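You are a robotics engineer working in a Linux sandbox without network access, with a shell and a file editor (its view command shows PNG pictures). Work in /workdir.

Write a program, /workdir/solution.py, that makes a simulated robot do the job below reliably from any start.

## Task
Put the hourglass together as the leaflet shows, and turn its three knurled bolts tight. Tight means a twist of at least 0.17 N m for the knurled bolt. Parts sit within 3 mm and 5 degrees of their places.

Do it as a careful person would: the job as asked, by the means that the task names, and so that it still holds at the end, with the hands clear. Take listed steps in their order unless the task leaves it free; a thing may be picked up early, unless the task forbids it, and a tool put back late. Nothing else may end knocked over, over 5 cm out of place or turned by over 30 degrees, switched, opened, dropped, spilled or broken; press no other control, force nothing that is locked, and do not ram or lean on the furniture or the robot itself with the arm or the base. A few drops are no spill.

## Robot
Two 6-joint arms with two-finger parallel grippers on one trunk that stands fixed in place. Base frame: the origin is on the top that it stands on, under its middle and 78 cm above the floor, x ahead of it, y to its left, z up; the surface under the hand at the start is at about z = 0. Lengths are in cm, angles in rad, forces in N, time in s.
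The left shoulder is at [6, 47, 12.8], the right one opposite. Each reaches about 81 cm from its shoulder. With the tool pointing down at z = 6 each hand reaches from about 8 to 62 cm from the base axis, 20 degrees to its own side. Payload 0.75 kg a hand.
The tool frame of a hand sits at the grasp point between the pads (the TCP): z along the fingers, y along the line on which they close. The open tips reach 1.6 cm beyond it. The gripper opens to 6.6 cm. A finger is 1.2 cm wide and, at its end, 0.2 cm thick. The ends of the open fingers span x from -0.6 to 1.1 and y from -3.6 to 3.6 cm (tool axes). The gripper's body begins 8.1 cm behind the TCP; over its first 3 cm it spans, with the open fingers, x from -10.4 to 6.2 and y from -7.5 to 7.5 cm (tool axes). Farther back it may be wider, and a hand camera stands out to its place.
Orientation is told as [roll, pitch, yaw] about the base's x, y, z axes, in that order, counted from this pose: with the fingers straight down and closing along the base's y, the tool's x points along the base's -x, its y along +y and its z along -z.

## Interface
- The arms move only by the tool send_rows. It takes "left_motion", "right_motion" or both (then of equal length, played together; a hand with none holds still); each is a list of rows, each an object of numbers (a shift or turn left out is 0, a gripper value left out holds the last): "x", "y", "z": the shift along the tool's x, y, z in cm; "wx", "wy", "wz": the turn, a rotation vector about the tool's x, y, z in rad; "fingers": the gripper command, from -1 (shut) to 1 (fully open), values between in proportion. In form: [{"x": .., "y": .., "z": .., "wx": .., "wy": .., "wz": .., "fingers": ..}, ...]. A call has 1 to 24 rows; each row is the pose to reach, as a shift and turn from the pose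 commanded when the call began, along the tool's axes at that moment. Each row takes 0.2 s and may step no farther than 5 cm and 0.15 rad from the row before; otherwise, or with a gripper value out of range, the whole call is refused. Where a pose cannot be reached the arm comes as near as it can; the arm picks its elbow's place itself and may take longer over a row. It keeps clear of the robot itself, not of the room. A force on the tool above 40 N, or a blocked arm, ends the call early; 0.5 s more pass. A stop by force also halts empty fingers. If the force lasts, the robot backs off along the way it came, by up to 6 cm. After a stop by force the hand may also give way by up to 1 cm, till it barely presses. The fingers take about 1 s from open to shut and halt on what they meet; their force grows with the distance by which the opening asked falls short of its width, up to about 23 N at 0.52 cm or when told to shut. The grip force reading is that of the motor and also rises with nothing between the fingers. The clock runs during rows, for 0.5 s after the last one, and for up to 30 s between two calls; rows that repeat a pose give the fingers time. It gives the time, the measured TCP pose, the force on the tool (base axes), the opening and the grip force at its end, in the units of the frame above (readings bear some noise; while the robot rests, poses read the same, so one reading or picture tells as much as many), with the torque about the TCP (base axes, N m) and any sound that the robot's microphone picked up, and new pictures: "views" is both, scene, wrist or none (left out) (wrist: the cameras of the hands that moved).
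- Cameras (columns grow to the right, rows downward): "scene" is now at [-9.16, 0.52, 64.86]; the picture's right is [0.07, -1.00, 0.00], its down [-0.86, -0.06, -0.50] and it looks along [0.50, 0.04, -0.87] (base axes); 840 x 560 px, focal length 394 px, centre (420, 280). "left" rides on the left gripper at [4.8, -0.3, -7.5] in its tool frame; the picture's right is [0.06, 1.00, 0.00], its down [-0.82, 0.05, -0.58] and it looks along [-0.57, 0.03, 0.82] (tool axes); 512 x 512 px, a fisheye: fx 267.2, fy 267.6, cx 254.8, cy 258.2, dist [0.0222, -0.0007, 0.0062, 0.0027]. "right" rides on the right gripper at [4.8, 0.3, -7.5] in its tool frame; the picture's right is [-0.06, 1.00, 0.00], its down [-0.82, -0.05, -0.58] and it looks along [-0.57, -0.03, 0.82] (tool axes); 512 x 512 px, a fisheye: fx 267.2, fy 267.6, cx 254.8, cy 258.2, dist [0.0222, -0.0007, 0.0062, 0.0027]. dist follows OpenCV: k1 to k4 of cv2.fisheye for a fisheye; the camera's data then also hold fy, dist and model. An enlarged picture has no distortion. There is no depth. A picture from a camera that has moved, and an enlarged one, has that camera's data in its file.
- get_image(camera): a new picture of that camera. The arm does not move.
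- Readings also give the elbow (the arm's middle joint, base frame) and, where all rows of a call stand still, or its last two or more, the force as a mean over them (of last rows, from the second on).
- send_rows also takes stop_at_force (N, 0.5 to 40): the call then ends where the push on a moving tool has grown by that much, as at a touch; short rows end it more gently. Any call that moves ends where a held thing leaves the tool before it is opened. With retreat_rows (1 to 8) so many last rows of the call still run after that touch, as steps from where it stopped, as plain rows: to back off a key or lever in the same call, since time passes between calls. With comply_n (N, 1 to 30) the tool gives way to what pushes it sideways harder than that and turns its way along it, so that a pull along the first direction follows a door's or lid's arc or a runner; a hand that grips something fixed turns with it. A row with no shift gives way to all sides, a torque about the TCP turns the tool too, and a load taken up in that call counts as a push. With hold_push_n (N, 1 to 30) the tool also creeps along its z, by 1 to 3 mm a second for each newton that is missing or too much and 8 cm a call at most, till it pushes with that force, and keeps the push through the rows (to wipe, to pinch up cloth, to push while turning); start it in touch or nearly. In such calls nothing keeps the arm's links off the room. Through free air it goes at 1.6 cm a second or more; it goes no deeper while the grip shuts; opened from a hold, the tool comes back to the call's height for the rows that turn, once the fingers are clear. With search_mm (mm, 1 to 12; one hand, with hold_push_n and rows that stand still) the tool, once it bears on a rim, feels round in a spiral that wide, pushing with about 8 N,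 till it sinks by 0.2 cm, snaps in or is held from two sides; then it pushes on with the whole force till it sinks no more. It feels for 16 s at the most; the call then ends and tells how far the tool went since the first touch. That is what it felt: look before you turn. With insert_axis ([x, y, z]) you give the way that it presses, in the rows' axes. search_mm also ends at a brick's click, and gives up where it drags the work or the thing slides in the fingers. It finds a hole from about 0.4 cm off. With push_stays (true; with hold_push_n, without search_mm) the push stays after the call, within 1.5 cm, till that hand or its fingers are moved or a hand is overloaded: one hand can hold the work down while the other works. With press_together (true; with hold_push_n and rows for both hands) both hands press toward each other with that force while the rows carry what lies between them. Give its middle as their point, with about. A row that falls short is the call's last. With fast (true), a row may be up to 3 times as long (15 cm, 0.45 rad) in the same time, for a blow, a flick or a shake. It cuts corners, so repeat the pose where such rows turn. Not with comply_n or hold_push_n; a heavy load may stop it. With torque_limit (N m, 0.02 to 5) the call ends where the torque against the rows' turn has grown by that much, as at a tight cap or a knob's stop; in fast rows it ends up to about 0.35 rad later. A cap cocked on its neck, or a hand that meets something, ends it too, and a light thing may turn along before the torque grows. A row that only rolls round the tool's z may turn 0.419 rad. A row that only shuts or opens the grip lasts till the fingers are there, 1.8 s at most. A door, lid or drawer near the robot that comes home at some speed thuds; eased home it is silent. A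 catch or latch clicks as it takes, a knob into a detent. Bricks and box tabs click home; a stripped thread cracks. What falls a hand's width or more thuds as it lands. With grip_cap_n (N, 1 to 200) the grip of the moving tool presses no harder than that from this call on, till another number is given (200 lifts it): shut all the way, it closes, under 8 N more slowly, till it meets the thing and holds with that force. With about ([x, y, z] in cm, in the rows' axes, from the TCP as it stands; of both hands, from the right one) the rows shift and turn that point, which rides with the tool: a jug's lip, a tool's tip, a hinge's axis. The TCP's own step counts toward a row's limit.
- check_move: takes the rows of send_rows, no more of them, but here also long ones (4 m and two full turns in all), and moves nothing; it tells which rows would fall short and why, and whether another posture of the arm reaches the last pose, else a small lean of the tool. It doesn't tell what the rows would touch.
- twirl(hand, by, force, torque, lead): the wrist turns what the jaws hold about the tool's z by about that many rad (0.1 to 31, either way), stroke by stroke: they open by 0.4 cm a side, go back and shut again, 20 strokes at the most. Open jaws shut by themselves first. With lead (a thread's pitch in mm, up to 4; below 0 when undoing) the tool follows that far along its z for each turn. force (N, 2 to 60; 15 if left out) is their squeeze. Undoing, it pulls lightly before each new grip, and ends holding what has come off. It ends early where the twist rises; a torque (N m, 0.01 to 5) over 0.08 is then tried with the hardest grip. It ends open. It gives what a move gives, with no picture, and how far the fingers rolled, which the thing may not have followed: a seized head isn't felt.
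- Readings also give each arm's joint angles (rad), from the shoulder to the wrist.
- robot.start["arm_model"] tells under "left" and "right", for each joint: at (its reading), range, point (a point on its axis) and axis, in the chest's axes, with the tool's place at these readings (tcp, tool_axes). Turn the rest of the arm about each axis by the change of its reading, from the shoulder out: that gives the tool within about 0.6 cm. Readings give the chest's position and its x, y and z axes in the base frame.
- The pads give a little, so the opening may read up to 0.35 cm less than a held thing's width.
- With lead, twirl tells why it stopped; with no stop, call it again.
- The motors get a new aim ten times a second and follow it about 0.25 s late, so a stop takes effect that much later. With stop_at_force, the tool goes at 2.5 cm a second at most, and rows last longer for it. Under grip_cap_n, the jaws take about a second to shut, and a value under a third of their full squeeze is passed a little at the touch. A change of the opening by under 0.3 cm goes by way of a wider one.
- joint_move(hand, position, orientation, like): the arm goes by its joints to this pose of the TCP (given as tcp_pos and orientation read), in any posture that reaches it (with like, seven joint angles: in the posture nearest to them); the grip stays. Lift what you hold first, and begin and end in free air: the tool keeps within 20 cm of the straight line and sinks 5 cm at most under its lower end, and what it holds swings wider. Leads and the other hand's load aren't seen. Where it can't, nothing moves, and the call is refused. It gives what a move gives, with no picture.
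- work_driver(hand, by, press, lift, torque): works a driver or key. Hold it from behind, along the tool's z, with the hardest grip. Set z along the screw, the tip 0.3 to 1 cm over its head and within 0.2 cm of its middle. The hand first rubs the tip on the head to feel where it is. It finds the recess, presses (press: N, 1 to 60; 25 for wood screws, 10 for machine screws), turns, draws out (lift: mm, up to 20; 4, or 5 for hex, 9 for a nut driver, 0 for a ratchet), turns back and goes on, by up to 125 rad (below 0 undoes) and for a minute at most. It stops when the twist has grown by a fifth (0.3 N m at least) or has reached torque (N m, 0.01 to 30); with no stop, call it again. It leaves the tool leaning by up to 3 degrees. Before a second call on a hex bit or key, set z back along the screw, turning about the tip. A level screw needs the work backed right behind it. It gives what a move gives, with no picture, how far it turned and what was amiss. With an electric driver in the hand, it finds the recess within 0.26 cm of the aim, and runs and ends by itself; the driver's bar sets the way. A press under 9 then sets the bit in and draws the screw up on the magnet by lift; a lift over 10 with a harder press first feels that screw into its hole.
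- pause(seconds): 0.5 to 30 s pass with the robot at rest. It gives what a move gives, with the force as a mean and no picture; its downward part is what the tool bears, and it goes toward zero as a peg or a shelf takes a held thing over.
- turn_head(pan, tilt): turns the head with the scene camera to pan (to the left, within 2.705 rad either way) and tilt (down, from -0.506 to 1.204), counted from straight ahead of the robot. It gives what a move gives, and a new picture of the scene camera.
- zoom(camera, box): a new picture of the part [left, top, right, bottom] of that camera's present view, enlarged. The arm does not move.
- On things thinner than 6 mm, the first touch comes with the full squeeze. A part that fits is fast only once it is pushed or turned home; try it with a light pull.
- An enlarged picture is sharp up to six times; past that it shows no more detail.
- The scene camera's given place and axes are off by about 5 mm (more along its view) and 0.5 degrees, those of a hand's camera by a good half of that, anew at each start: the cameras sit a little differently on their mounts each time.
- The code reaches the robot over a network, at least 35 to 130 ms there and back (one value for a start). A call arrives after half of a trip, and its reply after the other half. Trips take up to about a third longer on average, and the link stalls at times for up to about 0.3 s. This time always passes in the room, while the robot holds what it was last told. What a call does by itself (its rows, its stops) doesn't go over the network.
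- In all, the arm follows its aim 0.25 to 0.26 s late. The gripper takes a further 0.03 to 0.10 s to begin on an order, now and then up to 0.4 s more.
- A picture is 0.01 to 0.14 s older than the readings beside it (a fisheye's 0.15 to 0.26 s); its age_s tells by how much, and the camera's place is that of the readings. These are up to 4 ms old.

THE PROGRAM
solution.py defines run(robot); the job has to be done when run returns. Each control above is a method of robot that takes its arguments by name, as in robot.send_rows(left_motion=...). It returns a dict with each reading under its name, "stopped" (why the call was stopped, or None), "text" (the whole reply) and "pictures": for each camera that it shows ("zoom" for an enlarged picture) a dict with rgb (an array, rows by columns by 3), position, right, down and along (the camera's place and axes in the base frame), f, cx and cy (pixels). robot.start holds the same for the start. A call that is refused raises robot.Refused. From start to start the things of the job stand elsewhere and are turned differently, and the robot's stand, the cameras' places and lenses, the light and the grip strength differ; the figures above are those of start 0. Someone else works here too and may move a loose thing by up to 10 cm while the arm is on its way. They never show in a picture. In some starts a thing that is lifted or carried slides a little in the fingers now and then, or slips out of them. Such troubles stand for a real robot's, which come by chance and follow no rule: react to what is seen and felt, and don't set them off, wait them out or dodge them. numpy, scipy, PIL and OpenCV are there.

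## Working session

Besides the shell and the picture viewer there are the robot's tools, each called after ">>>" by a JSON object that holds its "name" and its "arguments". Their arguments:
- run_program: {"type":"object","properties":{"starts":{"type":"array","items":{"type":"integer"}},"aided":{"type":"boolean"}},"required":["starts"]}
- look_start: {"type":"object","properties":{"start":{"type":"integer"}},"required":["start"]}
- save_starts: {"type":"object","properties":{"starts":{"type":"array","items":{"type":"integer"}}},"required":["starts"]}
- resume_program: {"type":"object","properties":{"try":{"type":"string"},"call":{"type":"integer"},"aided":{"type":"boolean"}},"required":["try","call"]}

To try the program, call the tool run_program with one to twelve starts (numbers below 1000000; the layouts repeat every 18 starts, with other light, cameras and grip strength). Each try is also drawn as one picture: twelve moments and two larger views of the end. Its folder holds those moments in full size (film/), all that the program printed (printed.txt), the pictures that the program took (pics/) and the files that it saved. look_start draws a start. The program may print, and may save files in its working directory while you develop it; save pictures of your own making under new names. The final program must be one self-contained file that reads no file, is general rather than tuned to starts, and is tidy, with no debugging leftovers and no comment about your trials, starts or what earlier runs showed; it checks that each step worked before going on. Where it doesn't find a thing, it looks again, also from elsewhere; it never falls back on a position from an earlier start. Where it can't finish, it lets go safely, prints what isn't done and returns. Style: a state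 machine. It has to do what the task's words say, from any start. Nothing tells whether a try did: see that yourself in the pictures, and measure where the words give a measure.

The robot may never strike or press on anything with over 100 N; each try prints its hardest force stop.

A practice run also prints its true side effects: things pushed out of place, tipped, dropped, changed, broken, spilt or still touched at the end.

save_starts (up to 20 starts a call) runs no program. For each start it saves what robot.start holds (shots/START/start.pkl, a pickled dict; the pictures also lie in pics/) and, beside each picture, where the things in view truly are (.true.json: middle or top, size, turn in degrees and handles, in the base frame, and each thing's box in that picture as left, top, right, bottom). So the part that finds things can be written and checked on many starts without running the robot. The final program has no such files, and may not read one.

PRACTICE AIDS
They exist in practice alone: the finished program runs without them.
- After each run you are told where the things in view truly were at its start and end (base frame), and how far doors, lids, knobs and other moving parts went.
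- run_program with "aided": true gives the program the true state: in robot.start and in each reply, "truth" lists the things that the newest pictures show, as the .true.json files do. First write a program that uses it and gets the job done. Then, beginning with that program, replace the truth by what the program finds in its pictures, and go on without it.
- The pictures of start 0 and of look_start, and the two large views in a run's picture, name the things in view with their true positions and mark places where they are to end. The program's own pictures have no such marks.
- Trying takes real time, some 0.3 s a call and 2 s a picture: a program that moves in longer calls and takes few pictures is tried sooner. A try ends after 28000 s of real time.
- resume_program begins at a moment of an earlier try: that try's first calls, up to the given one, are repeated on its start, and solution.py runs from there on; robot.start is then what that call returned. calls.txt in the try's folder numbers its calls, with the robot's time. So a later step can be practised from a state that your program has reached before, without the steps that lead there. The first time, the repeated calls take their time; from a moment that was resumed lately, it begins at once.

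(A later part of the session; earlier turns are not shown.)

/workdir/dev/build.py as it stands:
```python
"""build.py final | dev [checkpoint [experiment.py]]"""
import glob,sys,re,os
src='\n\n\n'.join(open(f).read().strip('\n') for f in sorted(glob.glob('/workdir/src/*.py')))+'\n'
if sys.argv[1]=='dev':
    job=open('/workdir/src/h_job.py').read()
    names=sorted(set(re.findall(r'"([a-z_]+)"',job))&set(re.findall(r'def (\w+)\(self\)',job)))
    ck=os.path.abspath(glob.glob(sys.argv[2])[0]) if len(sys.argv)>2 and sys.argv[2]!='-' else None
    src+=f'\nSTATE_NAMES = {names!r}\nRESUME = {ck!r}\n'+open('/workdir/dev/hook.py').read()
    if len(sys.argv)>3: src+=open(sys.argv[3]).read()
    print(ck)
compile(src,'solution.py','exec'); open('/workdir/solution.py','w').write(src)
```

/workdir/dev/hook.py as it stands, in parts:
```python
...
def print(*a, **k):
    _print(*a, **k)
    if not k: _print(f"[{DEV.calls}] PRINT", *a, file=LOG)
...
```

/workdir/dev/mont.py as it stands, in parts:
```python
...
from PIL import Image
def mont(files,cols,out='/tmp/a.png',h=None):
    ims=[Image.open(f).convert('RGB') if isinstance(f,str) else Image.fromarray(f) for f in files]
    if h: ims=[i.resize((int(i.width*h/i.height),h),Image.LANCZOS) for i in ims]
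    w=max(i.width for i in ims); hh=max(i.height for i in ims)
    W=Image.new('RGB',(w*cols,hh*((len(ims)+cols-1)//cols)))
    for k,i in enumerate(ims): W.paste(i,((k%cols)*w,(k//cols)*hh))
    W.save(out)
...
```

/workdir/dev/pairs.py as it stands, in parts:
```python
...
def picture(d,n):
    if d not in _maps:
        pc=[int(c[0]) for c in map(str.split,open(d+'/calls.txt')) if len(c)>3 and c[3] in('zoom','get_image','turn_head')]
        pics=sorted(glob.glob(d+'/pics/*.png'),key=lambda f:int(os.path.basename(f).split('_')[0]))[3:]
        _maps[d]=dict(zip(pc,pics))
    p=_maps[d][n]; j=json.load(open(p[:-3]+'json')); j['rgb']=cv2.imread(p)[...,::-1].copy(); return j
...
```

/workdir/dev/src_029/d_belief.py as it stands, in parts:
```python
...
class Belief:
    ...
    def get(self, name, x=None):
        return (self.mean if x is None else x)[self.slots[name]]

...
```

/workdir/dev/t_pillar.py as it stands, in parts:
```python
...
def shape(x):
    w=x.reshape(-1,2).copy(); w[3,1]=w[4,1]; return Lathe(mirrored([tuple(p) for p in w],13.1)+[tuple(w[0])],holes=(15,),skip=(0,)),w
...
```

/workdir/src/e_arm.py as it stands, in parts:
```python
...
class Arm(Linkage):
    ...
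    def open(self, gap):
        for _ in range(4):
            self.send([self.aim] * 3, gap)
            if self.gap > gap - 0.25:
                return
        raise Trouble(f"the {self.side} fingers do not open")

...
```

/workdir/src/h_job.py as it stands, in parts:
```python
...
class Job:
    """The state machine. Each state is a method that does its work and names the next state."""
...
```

>>> {"name": "run_program", "arguments": {"starts": [100,101,102,103,104,105,106,107,108,109,110,111], "aided": false}}

```text
start 100: the program ran to its end; ended at 3380 s after 2762 calls; force stops 0; side effects: none; picture: runs/029_start100/film.png
truly, at the start (base frame, cm): hourglass base middle [24.1, -2.9, 1.3], turned 174.0 degrees; dark cork ring middle [38.9, 25.2, 0.9], turned -149.0 degrees; dark cork ring middle [45.2, 14.2, 0.9], turned 1.0 degrees; sand glass middle [16.4, 34.1, 5.6], turned -100.0 degrees; walnut pillar middle [16.9, 20.5, 8.2], turned -87.0 degrees; walnut pillar middle [22.9, 20.7, 8.2], turned -87.0 degrees; walnut pillar middle [28.9, 21.0, 8.2], turned -87.0 degrees; three-armed top plate middle [44.0, 2.6, 0.6], turned -146.0 degrees; knurled bolt middle [25.9, -15.6, 8.5], turned -95.0 degrees; knurled bolt middle [31.9, -16.0, 8.5], turned -95.0 degrees; knurled bolt middle [37.8, -16.5, 8.5], turned -95.0 degrees; bolt block middle [31.7, -15.9, 2.0], turned -95.0 degrees; peg board middle [23.1, 16.8, 2.0], turned -87.0 degrees; leaflet middle [67.8, 6.7, 13.3], turned -104.0 degrees; rolled green yoga mat middle [52.5, -33.8, 6.1], its own corners [[83.0, -30.7, 5.6], [22.0, -30.7, 5.5], [22.0, -45.2, 6.1], [83.0, -45.2, 6.2]], 11% lying open
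truly, at the end (base frame, cm): hourglass base middle [19.9, -0.1, 1.3], turned 128.0 degrees; dark cork ring middle [20.0, 0.0, 2.6], turned -171.0 degrees; dark cork ring middle [20.0, 0.0, 13.3], turned -58.0 degrees; sand glass middle [20.0, 0.0, 8.0], turned -46.0 degrees; walnut pillar middle [24.2, -1.8, 8.4], turned 162.0 degrees; walnut pillar middle [19.3, 4.5, 8.4], turned -102.0 degrees; walnut pillar middle [16.3, -2.9, 8.4], turned -157.0 degrees; three-armed top plate middle [19.0, -0.8, 14.8], turned 128.0 degrees; knurled bolt middle [24.2, -1.8, 9.1], turned -112.0 degrees; knurled bolt middle [19.2, 4.5, 9.1], turned -107.0 degrees; knurled bolt middle [16.3, -2.9, 9.1], turned -90.0 degrees; bolt block middle [31.7, -16.0, 2.0], turned -95.0 degrees; rolled green yoga mat middle [52.5, -33.8, 6.1], its own corners [[83.0, -30.7, 5.6], [22.0, -30.7, 5.5], [22.0, -45.2, 6.1], [83.0, -45.2, 6.2]], 11% lying open; peg board middle [23.0, 16.7, 2.0], turned -87.0 degrees; flaxseed eye pillow middle [27.6, -57.5, 1.2]; cork yoga block middle [47.0, -60.0, 3.8], turned -2.0 degrees
setback at the lower ring: the cork ring does not go in
setback at the lower ring: the cork ring does not go in
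setback at the lower ring: the cork ring does not go in
setback at the lower ring: the cork ring does not go in
done; the bolts took 0.27, 0.32, 0.27 N m

start 101: the program ran to its end; ended at 1291 s after 839 calls; force stops 0; side effects: none; picture: runs/029_start101/film.png
truly, at the start (base frame, cm): hourglass base middle [22.6, -2.9, 1.3], turned -80.0 degrees; dark cork ring middle [12.6, 21.0, 0.9], turned 53.0 degrees; dark cork ring middle [33.4, 29.4, 0.9], turned 163.0 degrees; sand glass middle [7.5, 9.8, 5.6], turned -81.0 degrees; walnut pillar middle [31.1, 17.5, 8.2], turned -84.0 degrees; walnut pillar middle [37.1, 18.1, 8.2], turned -84.0 degrees; walnut pillar middle [43.1, 18.7, 8.2], turned -84.0 degrees; three-armed top plate middle [44.4, -2.6, 0.6], turned -75.0 degrees; knurled bolt middle [26.6, -16.3, 8.5], turned -103.0 degrees; knurled bolt middle [32.5, -17.6, 8.5], turned -103.0 degrees; knurled bolt middle [38.3, -19.0, 8.5], turned -103.0 degrees; peg board middle [37.5, 14.2, 2.0], turned -84.0 degrees; bolt block middle [32.4, -17.5, 2.0], turned -103.0 degrees; leaflet middle [63.8, 9.3, 13.3], turned -85.0 degrees; rolled green yoga mat middle [52.5, -33.8, 6.1], its own corners [[83.0, -30.7, 5.6], [22.0, -30.7, 5.5], [22.0, -45.2, 6.1], [83.0, -45.2, 6.2]], 11% lying open
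truly, at the end (base frame, cm): hourglass base middle [21.8, -2.2, 1.3], turned -100.0 degrees; dark cork ring middle [21.7, -2.3, 13.3], turned -31.0 degrees; dark cork ring middle [21.7, -2.2, 2.6], turned 95.0 degrees; sand glass middle [21.7, -2.3, 8.0], turned -91.0 degrees; walnut pillar middle [26.3, -3.0, 8.4], turned 145.0 degrees; walnut pillar middle [20.2, 2.1, 8.4], turned -111.0 degrees; walnut pillar middle [18.9, -5.7, 8.4], turned -171.0 degrees; three-armed top plate middle [22.9, -2.4, 14.8], turned -100.0 degrees; knurled bolt middle [26.3, -3.0, 9.1], turned -100.0 degrees; knurled bolt middle [20.2, 2.1, 9.1], turned -68.0 degrees; knurled bolt middle [18.8, -5.7, 9.1], turned -77.0 degrees; bolt block middle [32.3, -17.6, 2.0], turned -103.0 degrees; rolled green yoga mat middle [52.5, -33.8, 6.1], its own corners [[83.0, -30.7, 5.6], [22.0, -30.7, 5.5], [22.0, -45.2, 6.1], [83.0, -45.2, 6.2]], 11% lying open; flaxseed eye pillow middle [27.6, -57.5, 1.2]; peg board middle [37.5, 14.2, 2.0], turned -84.0 degrees; cork yoga block middle [47.0, -60.0, 3.8], turned -2.0 degrees
the last look does not show the bolt 2 in its place
done; the bolts took 0.30, 0.27, 0.28 N m

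start 102: the program ran to its end; ended at 1371 s after 899 calls; force stops 0; side effects: none; picture: runs/029_start102/film.png
truly, at the start (base frame, cm): hourglass base middle [30.0, -2.0, 1.3], turned -90.0 degrees; dark cork ring middle [35.1, 33.8, 0.9], turned -5.0 degrees; dark cork ring middle [25.9, 13.3, 0.9], turned -99.0 degrees; sand glass middle [17.1, 2.6, 5.6], turned -53.0 degrees; walnut pillar middle [34.6, 18.5, 8.2], turned -91.0 degrees; walnut pillar middle [40.6, 18.4, 8.2], turned -91.0 degrees; walnut pillar middle [46.6, 18.4, 8.2], turned -91.0 degrees; three-armed top plate middle [45.7, -2.0, 0.6], turned -37.0 degrees; knurled bolt middle [15.2, -20.8, 8.5], turned -65.0 degrees; knurled bolt middle [20.6, -18.2, 8.5], turned -65.0 degrees; knurled bolt middle [26.0, -15.6, 8.5], turned -65.0 degrees; peg board middle [40.5, 14.4, 2.0], turned -91.0 degrees; bolt block middle [20.4, -18.2, 2.0], turned -65.0 degrees; rolled green yoga mat middle [52.5, -33.8, 6.1], its own corners [[83.0, -30.7, 5.6], [22.0, -30.7, 5.5], [22.0, -45.2, 6.1], [83.0, -45.2, 6.2]], 11% lying open; leaflet middle [67.0, 4.3, 13.3], turned -97.0 degrees
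truly, at the end (base frame, cm): hourglass base middle [28.9, -1.2, 1.3], turned -99.0 degrees; dark cork ring middle [28.9, -1.2, 13.3], turned 1.0 degrees; dark cork ring middle [28.9, -1.2, 2.6], turned -121.0 degrees; sand glass middle [29.0, -1.2, 8.0], turned -78.0 degrees; walnut pillar middle [33.4, -1.9, 8.4], turned -175.0 degrees; walnut pillar middle [27.3, 3.1, 8.4], turned -114.0 degrees; walnut pillar middle [26.0, -4.8, 8.4], turned -70.0 degrees; three-armed top plate middle [30.0, -1.3, 14.8], turned -99.0 degrees; knurled bolt middle [26.0, -4.7, 9.1], turned -80.0 degrees; knurled bolt middle [27.3, 3.1, 9.1], turned -28.0 degrees; knurled bolt middle [33.4, -1.9, 9.1], turned -45.0 degrees; bolt block middle [20.4, -18.2, 2.0], turned -65.0 degrees; rolled green yoga mat middle [52.5, -33.8, 6.1], its own corners [[83.0, -30.7, 5.6], [22.0, -30.7, 5.5], [22.0, -45.2, 6.1], [83.0, -45.2, 6.2]], 11% lying open; flaxseed eye pillow middle [27.6, -57.5, 1.2]; peg board middle [40.5, 14.4, 2.0], turned -90.0 degrees; cork yoga block middle [47.0, -60.0, 3.8], turned -2.0 degrees
done; the bolts took 0.31, 0.32, 0.30 N m

start 103: the program ran to its end; ended at 1415 s after 881 calls; force stops 0; side effects: none; picture: runs/029_start103/film.png
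truly, at the start (base frame, cm): hourglass base middle [29.1, -7.1, 1.3], turned -70.0 degrees; dark cork ring middle [12.7, -14.6, 0.9], turned -177.0 degrees; dark cork ring middle [15.6, 7.8, 0.9], turned -171.0 degrees; sand glass middle [32.3, 24.1, 5.6], turned -128.0 degrees; walnut pillar middle [25.3, 13.8, 8.2], turned -81.0 degrees; walnut pillar middle [31.3, 14.7, 8.2], turned -81.0 degrees; walnut pillar middle [37.2, 15.7, 8.2], turned -81.0 degrees; three-armed top plate middle [46.2, -10.3, 0.6], turned -83.0 degrees; knurled bolt middle [20.3, -22.9, 8.5], turned -78.0 degrees; knurled bolt middle [26.2, -21.6, 8.5], turned -78.0 degrees; knurled bolt middle [32.0, -20.4, 8.5], turned -78.0 degrees; bolt block middle [26.0, -21.6, 2.0], turned -78.0 degrees; peg board middle [31.9, 10.8, 2.0], turned -81.0 degrees; rolled green yoga mat middle [52.5, -38.8, 6.1], its own corners [[83.0, -35.7, 5.6], [22.0, -35.7, 5.5], [22.0, -50.2, 6.1], [83.0, -50.2, 6.2]], 11% lying open; leaflet middle [66.6, 1.8, 13.3], turned -100.0 degrees
truly, at the end (base frame, cm): hourglass base middle [27.8, -9.1, 1.3], turned -100.0 degrees; dark cork ring middle [27.8, -9.1, 2.6], turned 143.0 degrees; dark cork ring middle [27.9, -9.2, 13.3], turned 138.0 degrees; sand glass middle [27.9, -9.1, 8.0], turned 177.0 degrees; walnut pillar middle [32.3, -9.9, 8.4], turned -163.0 degrees; walnut pillar middle [26.2, -4.9, 8.4], turned -89.0 degrees; walnut pillar middle [24.9, -12.7, 8.4], turned -95.0 degrees; three-armed top plate middle [29.0, -9.3, 14.8], turned -100.0 degrees; knurled bolt middle [26.2, -4.8, 9.1], turned -79.0 degrees; knurled bolt middle [24.9, -12.7, 9.1], turned -65.0 degrees; knurled bolt middle [32.3, -9.9, 9.1], turned -57.0 degrees; bolt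 block middle [26.0, -21.6, 2.0], turned -78.0 degrees; rolled green yoga mat middle [52.5, -38.8, 6.1], its own corners [[83.0, -35.7, 5.6], [22.0, -35.7, 5.5], [22.0, -50.2, 6.1], [83.0, -50.2, 6.2]], 11% lying open; peg board middle [31.8, 10.8, 2.0], turned -81.0 degrees; flaxseed eye pillow middle [27.6, -62.5, 1.2]; hand towel middle [54.1, 47.0, 0.3], its own corners [[29.7, 61.5, 0.4], [29.5, 33.8, 0.4], [77.7, 33.1, 0.4], [77.9, 60.7, 0.3]], 100% lying open
done; the bolts took 0.29, 0.26, 0.26 N m

start 104: the program ran to its end; ended at 1294 s after 817 calls; force stops 0; side effects: none; picture: runs/029_start104/film.png
truly, at the start (base frame, cm): hourglass base middle [24.9, -2.0, 1.3], turned -176.0 degrees; dark cork ring middle [21.5, 30.4, 0.9], turned 84.0 degrees; dark cork ring middle [50.0, 16.2, 0.9], turned -135.0 degrees; sand glass middle [12.1, 9.6, 5.6], turned -50.0 degrees; walnut pillar middle [24.6, 17.6, 8.2], turned -88.0 degrees; walnut pillar middle [30.6, 17.8, 8.2], turned -88.0 degrees; walnut pillar middle [36.6, 18.1, 8.2], turned -88.0 degrees; three-armed top plate middle [46.9, -13.4, 0.6], turned -11.0 degrees; knurled bolt middle [23.9, -15.7, 8.5], turned -121.0 degrees; knurled bolt middle [29.0, -18.8, 8.5], turned -121.0 degrees; knurled bolt middle [34.2, -21.9, 8.5], turned -121.0 degrees; bolt block middle [29.0, -18.6, 2.0], turned -121.0 degrees; peg board middle [30.7, 13.8, 2.0], turned -88.0 degrees; rolled green yoga mat middle [52.5, -33.8, 6.1], its own corners [[83.0, -30.7, 5.6], [22.0, -30.7, 5.5], [22.0, -45.2, 6.1], [83.0, -45.2, 6.2]], 11% lying open; leaflet middle [66.8, 1.0, 13.3], turned -85.0 degrees
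truly, at the end (base frame, cm): hourglass base middle [24.8, -2.0, 1.3], turned 172.0 degrees; dark cork ring middle [24.8, -2.1, 2.6], turned 154.0 degrees; dark cork ring middle [24.8, -2.1, 13.3], turned -160.0 degrees; sand glass middle [24.8, -2.1, 8.0], turned -57.0 degrees; walnut pillar middle [29.1, -0.2, 8.4], turned -170.0 degrees; walnut pillar middle [21.2, 0.9, 8.4], turned -104.0 degrees; walnut pillar middle [24.2, -6.6, 8.4], turned -140.0 degrees; three-armed top plate middle [23.9, -1.3, 14.8], turned 52.0 degrees; knurled bolt middle [29.1, -0.3, 9.1], turned -115.0 degrees; knurled bolt middle [21.2, 0.8, 9.1], turned -79.0 degrees; knurled bolt middle [24.2, -6.6, 9.1], turned -89.0 degrees; bolt block middle [28.9, -18.7, 2.0], turned -121.0 degrees; rolled green yoga mat middle [52.5, -33.8, 6.1], its own corners [[83.0, -30.7, 5.6], [22.0, -30.7, 5.5], [22.0, -45.2, 6.1], [83.0, -45.2, 6.2]], 11% lying open; peg board middle [30.7, 13.9, 2.0], turned -88.0 degrees; flaxseed eye pillow middle [27.6, -57.5, 1.2]; cork yoga block middle [47.0, -60.0, 3.8], turned -2.0 degrees
done; the bolts took 0.27, 0.32, 0.30 N m

start 105: the program ran to its end; ended at 1276 s after 827 calls; force stops 0; side effects: none; picture: runs/029_start105/film.png
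truly, at the start (base frame, cm): hourglass base middle [25.9, 2.7, 1.3], turned -95.0 degrees; dark cork ring middle [49.1, 14.4, 0.9], turned -112.0 degrees; dark cork ring middle [19.5, 35.9, 0.9], turned -139.0 degrees; sand glass middle [6.3, 32.4, 5.6], turned -22.0 degrees; walnut pillar middle [26.9, 27.7, 8.2], turned -93.0 degrees; walnut pillar middle [32.9, 27.5, 8.2], turned -93.0 degrees; walnut pillar middle [38.9, 27.2, 8.2], turned -93.0 degrees; three-armed top plate middle [45.4, -6.2, 0.6], turned 166.0 degrees; knurled bolt middle [21.0, -14.1, 8.5], turned -88.0 degrees; knurled bolt middle [27.0, -13.9, 8.5], turned -88.0 degrees; knurled bolt middle [33.0, -13.7, 8.5], turned -88.0 degrees; bolt block middle [26.8, -13.8, 2.0], turned -88.0 degrees; peg board middle [32.7, 23.5, 2.0], turned -93.0 degrees; rolled green yoga mat middle [52.5, -28.8, 6.1], its own corners [[83.0, -25.7, 5.6], [22.0, -25.7, 5.5], [22.0, -40.2, 6.1], [83.0, -40.2, 6.2]], 11% lying open; leaflet middle [67.9, 8.3, 13.3], turned -97.0 degrees
truly, at the end (base frame, cm): hourglass base middle [25.8, 3.0, 1.3], turned -95.0 degrees; dark cork ring middle [25.8, 3.0, 2.6], turned -144.0 degrees; dark cork ring middle [25.8, 2.9, 13.3], turned 50.0 degrees; sand glass middle [25.8, 3.0, 8.0], turned -138.0 degrees; walnut pillar middle [23.9, 7.2, 8.4], turned -112.0 degrees; walnut pillar middle [30.4, 2.5, 8.4], turned 120.0 degrees; walnut pillar middle [23.2, -0.8, 8.4], turned -24.0 degrees; three-armed top plate middle [25.1, 2.0, 14.8], turned 144.0 degrees; knurled bolt middle [30.4, 2.5, 9.1], turned -48.0 degrees; knurled bolt middle [23.9, 7.1, 9.1], turned -51.0 degrees; knurled bolt middle [23.2, -0.8, 9.1], turned -36.0 degrees; peg board middle [32.7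, 23.5, 2.0], turned -93.0 degrees; flaxseed eye pillow middle [27.6, -52.5, 1.2]; rolled green yoga mat middle [52.5, -28.8, 6.1], its own corners [[83.0, -25.7, 5.6], [22.0, -25.7, 5.5], [22.0, -40.2, 6.1], [83.0, -40.2, 6.2]], 11% lying open; bolt block middle [26.8, -13.9, 2.0], turned -88.0 degrees; cork yoga block middle [47.0, -55.0, 3.8], turned -2.0 degrees
done; the bolts took 0.30, 0.29, 0.29 N m

start 106: the program ran to its end; ended at 1382 s after 886 calls; force stops 0; side effects: none; picture: runs/029_start106/film.png
truly, at the start (base frame, cm): hourglass base middle [26.0, -9.1, 1.3], turned -97.0 degrees; dark cork ring middle [14.2, -0.5, 0.9], turned 72.0 degrees; dark cork ring middle [39.3, 27.0, 0.9], turned 123.0 degrees; sand glass middle [27.1, 5.3, 6.1], turned -94.0 degrees; walnut pillar middle [26.2, 12.9, 8.2], turned -94.0 degrees; walnut pillar middle [32.2, 12.4, 8.2], turned -94.0 degrees; walnut pillar middle [38.2, 11.9, 8.2], turned -94.0 degrees; three-armed top plate middle [45.7, -19.8, 0.6], turned -44.0 degrees; knurled bolt middle [18.2, -21.9, 8.5], turned -93.0 degrees; knurled bolt middle [24.2, -22.3, 8.5], turned -93.0 degrees; knurled bolt middle [30.2, -22.6, 8.5], turned -93.0 degrees; peg board middle [31.9, 8.4, 2.0], turned -94.0 degrees; bolt block middle [24.1, -22.2, 2.0], turned -93.0 degrees; rolled green yoga mat middle [52.5, -38.8, 6.1], its own corners [[83.0, -35.7, 5.6], [22.0, -35.7, 5.5], [22.0, -50.2, 6.1], [83.0, -50.2, 6.2]], 11% lying open; leaflet middle [66.1, -1.2, 13.3], turned -90.0 degrees
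truly, at the end (base frame, cm): hourglass base middle [24.8, -8.8, 1.3], turned -99.0 degrees; dark cork ring middle [24.8, -8.8, 2.6], turned 78.0 degrees; dark cork ring middle [24.8, -8.8, 13.3], turned 105.0 degrees; sand glass middle [24.8, -8.7, 8.0], turned -88.0 degrees; walnut pillar middle [29.3, -9.5, 8.4], turned 3.0 degrees; walnut pillar middle [23.1, -4.5, 8.4], turned -116.0 degrees; walnut pillar middle [21.9, -12.4, 8.4], turned -103.0 degrees; three-armed top plate middle [24.4, -7.7, 14.8], turned 21.0 degrees; knurled bolt middle [29.3, -9.5, 9.1], turned -71.0 degrees; knurled bolt middle [23.1, -4.5, 9.1], turned -46.0 degrees; knurled bolt middle [21.9, -12.4, 9.1], turned -46.0 degrees; bolt block middle [24.1, -22.2, 2.0], turned -93.0 degrees; rolled green yoga mat middle [52.5, -38.8, 6.1], its own corners [[83.0, -35.7, 5.6], [22.0, -35.7, 5.5], [22.0, -50.2, 6.1], [83.0, -50.2, 6.2]], 11% lying open; flaxseed eye pillow middle [27.6, -62.5, 1.2]; peg board middle [31.9, 8.6, 2.0], turned -94.0 degrees; hand towel middle [54.1, 47.0, 0.3], its own corners [[29.7, 61.5, 0.4], [29.5, 33.8, 0.4], [77.7, 33.1, 0.4], [77.9, 60.7, 0.3]], 100% lying open
setback at the upper ring: the cork ring is not where it was
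done; the bolts took 0.28, 0.27, 0.31 N m

start 107: the program ran to its end; ended at 1457 s after 875 calls; force stops 0; side effects: none; picture: runs/029_start107/film.png
truly, at the start (base frame, cm): hourglass base middle [30.2, -2.3, 1.3], turned -91.0 degrees; dark cork ring middle [36.7, 25.4, 0.9], turned -36.0 degrees; dark cork ring middle [17.1, -4.2, 0.9], turned -27.0 degrees; sand glass middle [23.5, 39.1, 5.6], turned 25.0 degrees; walnut pillar middle [13.3, 21.8, 8.2], turned -97.0 degrees; walnut pillar middle [19.3, 21.1, 8.2], turned -97.0 degrees; walnut pillar middle [25.2, 20.3, 8.2], turned -97.0 degrees; three-armed top plate middle [45.6, 0.4, 0.6], turned -107.0 degrees; knurled bolt middle [28.8, -14.6, 8.5], turned -109.0 degrees; knurled bolt middle [34.5, -16.6, 8.5], turned -109.0 degrees; knurled bolt middle [40.2, -18.5, 8.5], turned -109.0 degrees; bolt block middle [34.4, -16.4, 2.0], turned -109.0 degrees; peg board middle [18.8, 17.1, 2.0], turned -97.0 degrees; rolled green yoga mat middle [52.5, -33.8, 6.1], its own corners [[83.0, -30.7, 5.6], [22.0, -30.7, 5.5], [22.0, -45.2, 6.1], [83.0, -45.2, 6.2]], 11% lying open; leaflet middle [66.1, 3.1, 13.3], turned -94.0 degrees
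truly, at the end (base frame, cm): hourglass base middle [29.9, -2.0, 1.3], turned -95.0 degrees; dark cork ring middle [29.9, -2.0, 13.3], turned -53.0 degrees; dark cork ring middle [29.9, -2.0, 2.6], turned -46.0 degrees; sand glass middle [29.9, -2.0, 8.0], turned 66.0 degrees; walnut pillar middle [27.3, -5.8, 8.4], turned 3.0 degrees; walnut pillar middle [34.4, -2.4, 8.4], turned -134.0 degrees; walnut pillar middle [27.9, 2.1, 8.4], turned -101.0 degrees; three-armed top plate middle [31.1, -2.1, 14.8], turned -95.0 degrees; knurled bolt middle [34.5, -2.4, 9.1], turned -56.0 degrees; knurled bolt middle [27.9, 2.2, 9.1], turned -64.0 degrees; knurled bolt middle [27.3, -5.8, 9.1], turned -57.0 degrees; bolt block middle [34.3, -16.5, 2.0], turned -108.0 degrees; rolled green yoga mat middle [52.5, -33.8, 6.1], its own corners [[83.0, -30.7, 5.6], [22.0, -30.7, 5.5], [22.0, -45.2, 6.1], [83.0, -45.2, 6.2]], 11% lying open; peg board middle [18.7, 17.2, 2.0], turned -97.0 degrees; flaxseed eye pillow middle [27.6, -57.5, 1.2]; cork yoga block middle [47.0, -60.0, 3.8], turned -2.0 degrees
setback at the bolt 1: the right arm stopped short: stopped in row 10 (right hand): the held thing left the tool; the commanded pose is now the measured one
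done; the bolts took 0.29, 0.28, 0.33 N m

start 108: the program ran to its end; ended at 1328 s after 864 calls; force stops 0; side effects: none; picture: runs/029_start108/film.png
truly, at the start (base frame, cm): hourglass base middle [28.3, -5.4, 1.3], turned -87.0 degrees; dark cork ring middle [8.9, 7.6, 0.9], turned -57.0 degrees; dark cork ring middle [38.9, 26.8, 0.9], turned -47.0 degrees; sand glass middle [16.8, 27.3, 5.6], turned -3.0 degrees; walnut pillar middle [28.7, 18.1, 8.2], turned -86.0 degrees; walnut pillar middle [34.6, 18.5, 8.2], turned -86.0 degrees; walnut pillar middle [40.6, 18.9, 8.2], turned -86.0 degrees; three-armed top plate middle [45.0, -10.7, 0.6], turned -49.0 degrees; knurled bolt middle [21.6, -27.3, 8.5], turned -74.0 degrees; knurled bolt middle [27.3, -25.7, 8.5], turned -74.0 degrees; knurled bolt middle [33.1, -24.1, 8.5], turned -74.0 degrees; peg board middle [34.9, 14.5, 2.0], turned -86.0 degrees; bolt block middle [27.2, -25.7, 2.0], turned -74.0 degrees; rolled green yoga mat middle [52.5, -38.8, 6.1], its own corners [[83.0, -35.7, 5.6], [22.0, -35.7, 5.5], [22.0, -50.2, 6.1], [83.0, -50.2, 6.2]], 11% lying open; leaflet middle [67.4, -4.1, 13.3], turned -82.0 degrees
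truly, at the end (base frame, cm): hourglass base middle [27.7, -5.2, 1.3], turned -100.0 degrees; dark cork ring middle [27.7, -5.2, 2.6], turned -52.0 degrees; dark cork ring middle [27.7, -5.2, 13.3], turned -96.0 degrees; sand glass middle [27.7, -5.2, 8.0], turned -58.0 degrees; walnut pillar middle [32.2, -6.1, 8.4], turned -171.0 degrees; walnut pillar middle [26.1, -0.9, 8.4], turned -115.0 degrees; walnut pillar middle [24.8, -8.8, 8.4], turned -110.0 degrees; three-armed top plate middle [28.9, -5.4, 14.8], turned -100.0 degrees; knurled bolt middle [24.7, -8.8, 9.1], turned -49.0 degrees; knurled bolt middle [26.1, -0.9, 9.1], turned -47.0 degrees; knurled bolt middle [32.2, -6.0, 9.1], turned -24.0 degrees; bolt block middle [27.2, -25.7, 2.0], turned -74.0 degrees; rolled green yoga mat middle [52.5, -38.8, 6.1], its own corners [[83.0, -35.7, 5.6], [22.0, -35.7, 5.5], [22.0, -50.2, 6.1], [83.0, -50.2, 6.2]], 11% lying open; peg board middle [34.9, 14.5, 2.0], turned -86.0 degrees; flaxseed eye pillow middle [27.6, -62.5, 1.2]; hand towel middle [54.1, 47.0, 0.3], its own corners [[29.7, 61.5, 0.4], [29.5, 33.8, 0.4], [77.7, 33.1, 0.4], [77.9, 60.7, 0.3]], 100% lying open
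done; the bolts took 0.33, 0.33, 0.33 N m

start 109: the program ran to its end; ended at 1326 s after 844 calls; force stops 0; side effects: none; picture: runs/029_start109/film.png
truly, at the start (base frame, cm): hourglass base middle [29.4, -1.1, 1.3], turned -89.0 degrees; dark cork ring middle [35.7, 31.3, 0.9], turned 4.0 degrees; dark cork ring middle [17.0, 11.8, 0.9], turned 16.0 degrees; sand glass middle [17.9, 30.4, 5.6], turned 133.0 degrees; walnut pillar middle [26.8, 19.5, 8.2], turned -97.0 degrees; walnut pillar middle [32.7, 18.8, 8.2], turned -97.0 degrees; walnut pillar middle [38.7, 18.1, 8.2], turned -97.0 degrees; three-armed top plate middle [46.2, -3.4, 0.6], turned -93.0 degrees; knurled bolt middle [14.7, -15.5, 8.5], turned -96.0 degrees; knurled bolt middle [20.7, -16.2, 8.5], turned -96.0 degrees; knurled bolt middle [26.6, -16.8, 8.5], turned -96.0 degrees; bolt block middle [20.5, -16.0, 2.0], turned -96.0 degrees; peg board middle [32.3, 14.8, 2.0], turned -97.0 degrees; rolled green yoga mat middle [52.5, -33.8, 6.1], its own corners [[83.0, -30.7, 5.6], [22.0, -30.7, 5.5], [22.0, -45.2, 6.1], [83.0, -45.2, 6.2]], 11% lying open; leaflet middle [66.8, 0.7, 13.3], turned -96.0 degrees
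truly, at the end (base frame, cm): hourglass base middle [29.5, -1.0, 1.3], turned -88.0 degrees; dark cork ring middle [29.5, -1.2, 13.3], turned -24.0 degrees; dark cork ring middle [29.5, -1.1, 2.6], turned 48.0 degrees; sand glass middle [29.5, -1.2, 8.0], turned -165.0 degrees; walnut pillar middle [34.1, -0.9, 8.4], turned -158.0 degrees; walnut pillar middle [27.0, 2.8, 8.4], turned -110.0 degrees; walnut pillar middle [27.4, -5.1, 8.4], turned -47.0 degrees; three-armed top plate middle [30.7, -1.0, 14.8], turned -88.0 degrees; knurled bolt middle [34.1, -0.9, 9.1], turned -81.0 degrees; knurled bolt middle [27.0, 2.8, 9.1], turned -79.0 degrees; knurled bolt middle [27.3, -5.1, 9.1], turned -65.0 degrees; rolled green yoga mat middle [52.5, -33.8, 6.1], its own corners [[83.0, -30.7, 5.6], [22.0, -30.7, 5.5], [22.0, -45.2, 6.1], [83.0, -45.2, 6.2]], 11% lying open; bolt block middle [20.5, -16.1, 2.0], turned -96.0 degrees; flaxseed eye pillow middle [27.6, -57.5, 1.2]; peg board middle [32.2, 14.9, 2.0], turned -97.0 degrees; cork yoga block middle [47.0, -60.0, 3.8], turned -2.0 degrees
done; the bolts took 0.35, 0.30, 0.27 N m

start 110: the program ran to its end; ended at 1349 s after 900 calls; force stops 0; side effects: none; picture: runs/029_start110/film.png
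truly, at the start (base frame, cm): hourglass base middle [26.1, -9.0, 1.3], turned -87.0 degrees; dark cork ring middle [23.0, 34.3, 0.9], turned 40.0 degrees; dark cork ring middle [16.7, 3.5, 0.9], turned -93.0 degrees; sand glass middle [8.3, 9.0, 5.6], turned 125.0 degrees; walnut pillar middle [26.6, 17.5, 8.2], turned -94.0 degrees; walnut pillar middle [32.6, 17.1, 8.2], turned -94.0 degrees; walnut pillar middle [38.6, 16.6, 8.2], turned -94.0 degrees; three-armed top plate middle [44.0, -7.8, 0.6], turned -12.0 degrees; knurled bolt middle [25.5, -27.1, 8.5], turned -65.0 degrees; knurled bolt middle [31.0, -24.6, 8.5], turned -65.0 degrees; knurled bolt middle [36.4, -22.0, 8.5], turned -65.0 degrees; bolt block middle [30.8, -24.5, 2.0], turned -65.0 degrees; peg board middle [32.3, 13.1, 2.0], turned -94.0 degrees; rolled green yoga mat middle [52.5, -38.8, 6.1], its own corners [[83.0, -35.7, 5.6], [22.0, -35.7, 5.5], [22.0, -50.2, 6.1], [83.0, -50.2, 6.2]], 11% lying open; leaflet middle [66.8, -8.6, 13.3], turned -90.0 degrees
truly, at the end (base frame, cm): hourglass base middle [24.5, -8.9, 1.3], turned -106.0 degrees; dark cork ring middle [24.6, -8.8, 13.3], turned 113.0 degrees; dark cork ring middle [24.5, -8.8, 2.6], turned -137.0 degrees; sand glass middle [24.5, -8.8, 8.0], turned 125.0 degrees; walnut pillar middle [28.9, -10.1, 8.4], turned -170.0 degrees; walnut pillar middle [23.4, -4.4, 8.4], turned -125.0 degrees; walnut pillar middle [21.2, -12.0, 8.4], turned -91.0 degrees; three-armed top plate middle [24.3, -7.7, 14.8], turned 14.0 degrees; knurled bolt middle [21.2, -12.0, 9.1], turned -37.0 degrees; knurled bolt middle [28.9, -10.1, 9.1], turned -34.0 degrees; knurled bolt middle [23.4, -4.4, 9.1], turned -40.0 degrees; bolt block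 middle [30.8, -24.5, 2.0], turned -65.0 degrees; rolled green yoga mat middle [52.5, -38.8, 6.1], its own corners [[83.0, -35.7, 5.6], [22.0, -35.7, 5.5], [22.0, -50.2, 6.1], [83.0, -50.2, 6.2]], 11% lying open; peg board middle [32.2, 13.2, 2.0], turned -94.0 degrees; flaxseed eye pillow middle [27.6, -62.5, 1.2]; hand towel middle [54.1, 47.0, 0.3], its own corners [[29.7, 61.5, 0.4], [29.5, 33.8, 0.4], [77.7, 33.1, 0.4], [77.9, 60.7, 0.3]], 100% lying open
done; the bolts took 0.29, 0.27, 0.28 N m

start 111: the program ran to its end; ended at 1274 s after 833 calls; force stops 0; side effects: none; picture: runs/029_start111/film.png
truly, at the start (base frame, cm): hourglass base middle [29.7, -6.3, 1.3], turned -83.0 degrees; dark cork ring middle [14.8, -10.3, 0.9], turned 142.0 degrees; dark cork ring middle [42.9, 26.1, 0.9], turned -87.0 degrees; sand glass middle [15.8, 6.2, 5.6], turned 14.0 degrees; walnut pillar middle [28.2, 14.4, 8.2], turned -86.0 degrees; walnut pillar middle [34.1, 14.8, 8.2], turned -86.0 degrees; walnut pillar middle [40.1, 15.2, 8.2], turned -86.0 degrees; three-armed top plate middle [45.4, -5.5, 0.6], turned -172.0 degrees; knurled bolt middle [28.6, -25.2, 8.5], turned -78.0 degrees; knurled bolt middle [34.5, -23.9, 8.5], turned -78.0 degrees; knurled bolt middle [40.4, -22.7, 8.5], turned -78.0 degrees; peg board middle [34.4, 10.8, 2.0], turned -86.0 degrees; bolt block middle [34.3, -23.9, 2.0], turned -78.0 degrees; rolled green yoga mat middle [52.5, -38.8, 6.1], its own corners [[83.0, -35.7, 5.6], [22.0, -35.7, 5.5], [22.0, -50.2, 6.1], [83.0, -50.2, 6.2]], 11% lying open; leaflet middle [67.9, -7.4, 13.3], turned -83.0 degrees
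truly, at the end (base frame, cm): hourglass base middle [28.0, -6.8, 1.3], turned -94.0 degrees; dark cork ring middle [28.0, -6.7, 2.6], turned 110.0 degrees; dark cork ring middle [28.0, -6.7, 13.3], turned -144.0 degrees; sand glass middle [27.9, -6.7, 8.0], turned -20.0 degrees; walnut pillar middle [32.5, -7.1, 8.4], turned -147.0 degrees; walnut pillar middle [26.0, -2.6, 8.4], turned -121.0 degrees; walnut pillar middle [25.4, -10.6, 8.4], turned -89.0 degrees; three-armed top plate middle [27.3, -7.7, 14.8], turned 146.0 degrees; knurled bolt middle [26.0, -2.6, 9.1], turned -40.0 degrees; knurled bolt middle [25.4, -10.6, 9.1], turned -38.0 degrees; knurled bolt middle [32.6, -7.1, 9.1], turned -34.0 degrees; bolt block middle [34.3, -23.9, 2.0], turned -78.0 degrees; rolled green yoga mat middle [52.5, -38.8, 6.1], its own corners [[83.0, -35.7, 5.6], [22.0, -35.7, 5.5], [22.0, -50.2, 6.1], [83.0, -50.2, 6.2]], 11% lying open; flaxseed eye pillow middle [27.6, -62.5, 1.2]; peg board middle [34.5, 10.8, 2.0], turned -86.0 degrees; hand towel middle [54.1, 47.0, 0.3], its own corners [[29.7, 61.5, 0.4], [29.5, 33.8, 0.4], [77.7, 33.1, 0.4], [77.8, 60.8, 0.3]], 100% lying open
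done; the bolts took 0.30, 0.27, 0.34 N m
```

```bash
cd /workdir; cp solution.py dev/solution_029_final.py; ls runs/029_start100; sed -n 1,110p runs/029_start100/calls.txt | cut -c1-150; ls runs/029_start100/pics | wc -l
```

```text
calls.txt
film
film.png
pics
printed.txt
solution.py
1 1.6 s joint_move
2 3.5 s joint_move
3 4.7 s turn_head
4 4.8 s get_image
5 4.9 s zoom
6 8.1 s send_rows
7 8.1 s get_image
8 12.0 s send_rows
9 12.1 s get_image
10 17.1 s send_rows
11 17.1 s get_image
12 22.6 s send_rows
13 23.7 s send_rows
14 23.8 s get_image
15 28.8 s send_rows
16 28.9 s get_image
17 32.3 s send_rows
18 35.1 s send_rows
19 35.1 s get_image
20 39.8 s send_rows
21 39.9 s get_image
22 45.3 s send_rows
23 46.7 s send_rows
24 46.7 s get_image
25 51.8 s send_rows
26 51.8 s get_image
27 57.2 s send_rows
28 58.6 s send_rows
29 58.6 s get_image
30 63.8 s send_rows
31 63.9 s get_image
32 67.1 s send_rows
33 73.1 s get_image
34 78.8 s send_rows
35 78.9 s get_image
36 80.9 s send_rows
37 81.2 s get_image
38 83.0 s send_rows
39 83.0 s get_image
40 84.6 s send_rows
41 86.6 s send_rows
42 86.7 s get_image
43 86.7 s zoom
44 86.9 s get_image
45 91.3 s send_rows
46 96.9 s send_rows
47 100.3 s send_rows
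48 100.3 s zoom
49 100.4 s zoom
50 102.5 s send_rows
51 102.6 s zoom
52 102.6 s zoom
53 104.2 s send_rows
54 105.6 s send_rows
55 107.0 s send_rows
56 108.3 s send_rows
57 109.7 s send_rows
58 111.1 s send_rows
59 112.5 s send_rows
60 112.5 s zoom
61 112.6 s zoom
62 114.1 s send_rows
63 115.5 s send_rows
64 116.9 s send_rows
65 118.2 s send_rows
66 119.6 s send_rows
67 119.6 s zoom
68 119.7 s zoom
69 121.6 s send_rows
70 121.7 s zoom
71 121.8 s zoom
72 122.9 s send_rows
73 124.3 s send_rows
74 125.7 s send_rows
75 127.0 s send_rows
76 127.1 s zoom
77 127.1 s zoom
78 127.8 s zoom
79 127.8 s zoom
80 129.4 s send_rows
81 130.9 s send_rows
82 132.2 s send_rows
83 133.6 s send_rows
84 135.0 s send_rows
85 136.4 s send_rows
86 137.7 s send_rows
87 139.1 s send_rows
88 139.2 s zoom
89 139.2 s zoom
90 141.3 s send_rows
91 141.3 s zoom
92 141.4 s zoom
93 142.5 s send_rows
94 143.9 s send_rows
95 145.3 s send_rows
96 146.6 s send_rows
97 146.7 s zoom
98 146.8 s zoom
99 148.3 s send_rows
100 149.7 s send_rows
101 151.0 s send_rows
102 151.1 s zoom
103 151.2 s zoom
104 152.7 s send_rows
105 154.1 s send_rows
106 155.6 s send_rows
107 156.9 s send_rows
108 158.3 s send_rows
109 158.4 s zoom
110 158.4 s zoom
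2052
```

View /workdir/runs/029_start100/film.png

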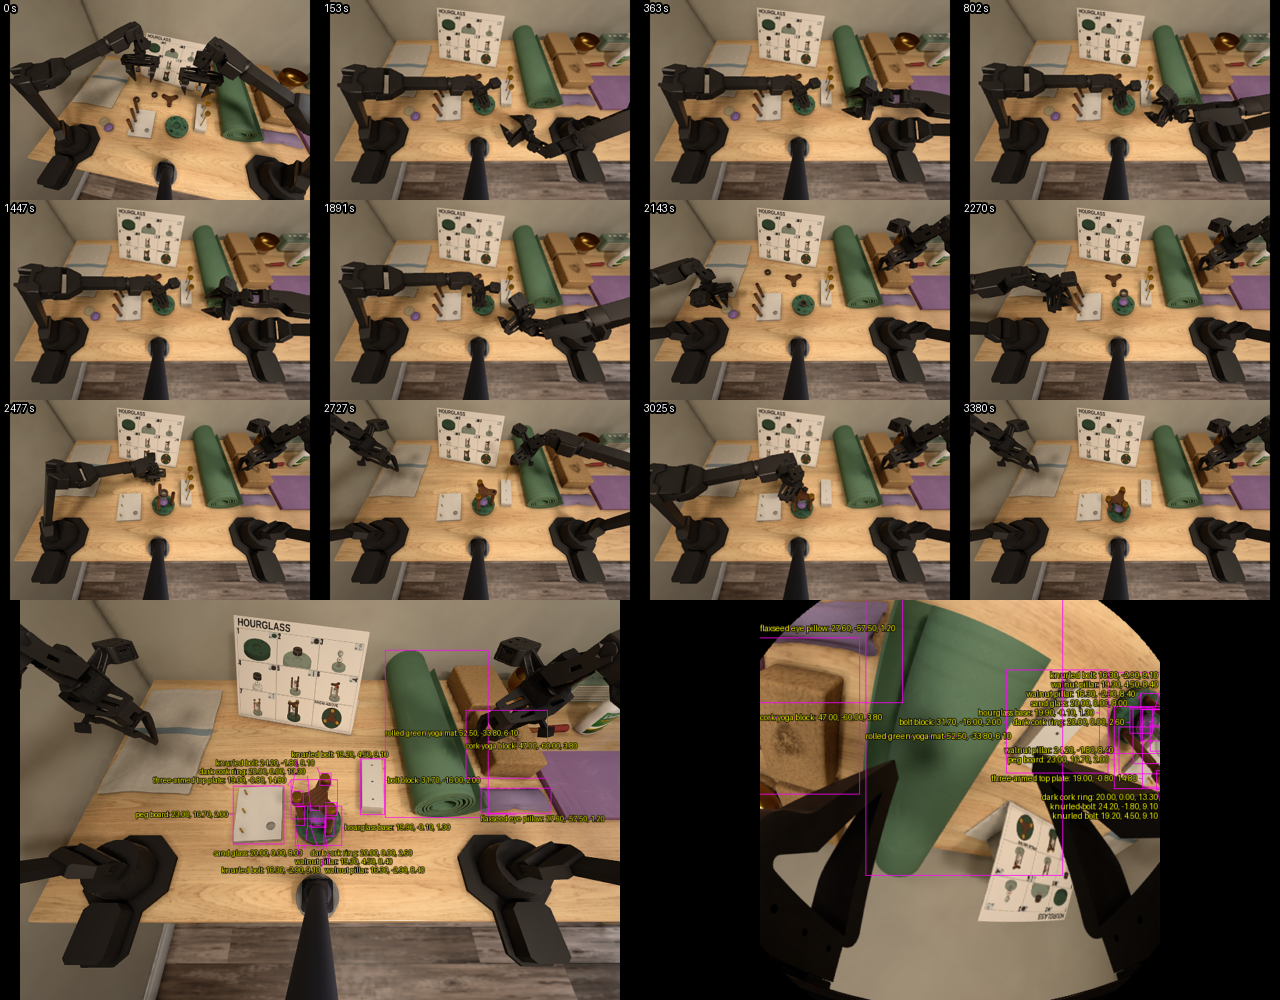

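```bash
cd /workdir; cat dev/mont.py; cat > dev/pc.py <<'E'
import sys,glob,os,cv2,numpy as np
d='/workdir/runs/'+sys.argv[1]
calls=[c for c in map(str.split,open(d+'/calls.txt')) if len(c)>3]
pc=[int(c[0]) for c in calls if c[3] in('zoom','get_image','turn_head')]
pics=sorted(glob.glob(d+'/pics/*.png'),key=lambda f:int(os.path.basename(f).split('_')[0]))[3:]
m=dict(zip(pc,pics)); cols=int(sys.argv[2]); S=1500//cols; ims=[]
for n in map(int,sys.argv[3:]):
    n=min(m,key=lambda k:abs(k-n)); im=cv2.imread(m[n]); im=(255*(im/255.)**(1/1.5)).astype(np.uint8); im=cv2.resize(im,(S,S*im.shape[0]//im.shape[1]),interpolation=cv2.INTER_AREA); im=np.pad(im,((0,S-im.shape[0]),(0,0),(0,0)))
    cv2.putText(im,str(n),(5,20),0,.6,(0,255,255),2); ims.append(im)
ims+=[ims[0]*0]*(-len(ims)%cols)
cv2.imwrite('/tmp/a.png',np.vstack([np.hstack(ims[i:i+cols]) for i in range(0,len(ims),cols)]))
E
python3 dev/pc.py 029_start100 4 48 49 60 61 67 68 76 77 88 89 97 98
```

```text
import sys
from PIL import Image
def mont(files,cols,out='/tmp/a.png',h=None):
    ims=[Image.open(f).convert('RGB') if isinstance(f,str) else Image.fromarray(f) for f in files]
    if h: ims=[i.resize((int(i.width*h/i.height),h),Image.LANCZOS) for i in ims]
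    w=max(i.width for i in ims); hh=max(i.height for i in ims)
    W=Image.new('RGB',(w*cols,hh*((len(ims)+cols-1)//cols)))
    for k,i in enumerate(ims): W.paste(i,((k%cols)*w,(k//cols)*hh))
    W.save(out)
if __name__=='__main__':
    import glob
    d=glob.glob(f'/workdir/runs/{sys.argv[1]}*')[0]
    mont([glob.glob(f'{d}/pics/{a}*.png')[0] for a in sys.argv[3:]],int(sys.argv[2]))
```

View /tmp/a.png

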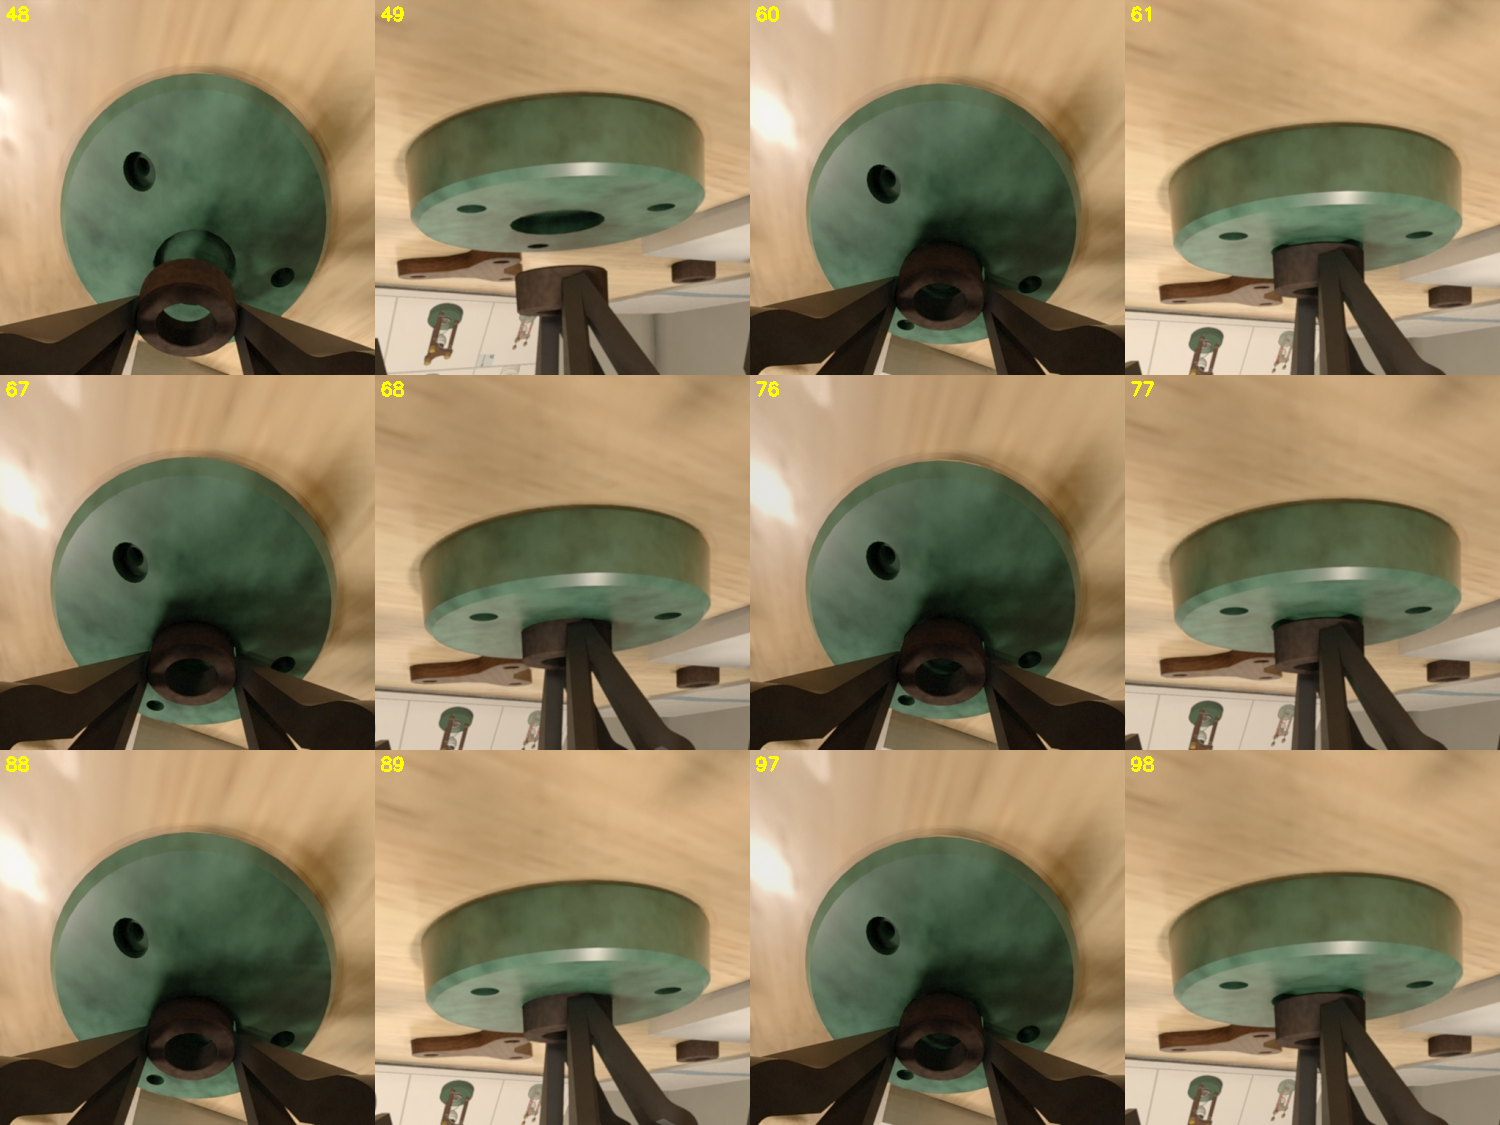

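```bash
cd /workdir; python3 dev/pc.py 029_start100 3 35 37 39 42 43 48; cp /tmp/a.png /tmp/b.png; python3 - <<'E'
import glob,json,os
for f in sorted(glob.glob('/workdir/runs/029_start100/pics/*.json'),key=lambda f:int(os.path.basename(f).split('_')[0]))[16:28]:
    j=json.load(open(f)); print(os.path.basename(f),j.get('position'),j.get('age_s'))
E
cat > dev/x_short.py <<'E'

_peck0 = Job.peck
def peck0(self):
    return None if self.pecks >= 2 else _peck0(self)
Job.peck = peck0
_accept0 = Job.accept
Job.accept = lambda self: None
E
python3 dev/build.py dev - dev/x_short.py
```

```text
040_right.json [10.23, -37.04, 28.97] 0.22
042_scene.json [-9.18, 0.01, 64.82] 0.045
045_left.json [40.62, 18.65, 11.48] 0.226
047_left.json [40.3, 18.72, 9.26] 0.222
049_left.json [40.31, 18.77, 7.81] 0.222
053_left.json [40.38, 18.82, 9.57] 0.246
054_zoom.json [-9.18, 0.01, 64.82] 0.054
055_scene.json [-9.18, 0.01, 64.82] 0.04
060_zoom.json [20.76, 2.85, 12.42] 0.228
061_zoom.json [5.61, -18.59, 8.85] 0.224
064_zoom.json [20.98, 3.01, 11.31] 0.227
065_zoom.json [5.61, -18.62, 8.82] 0.224
None
```

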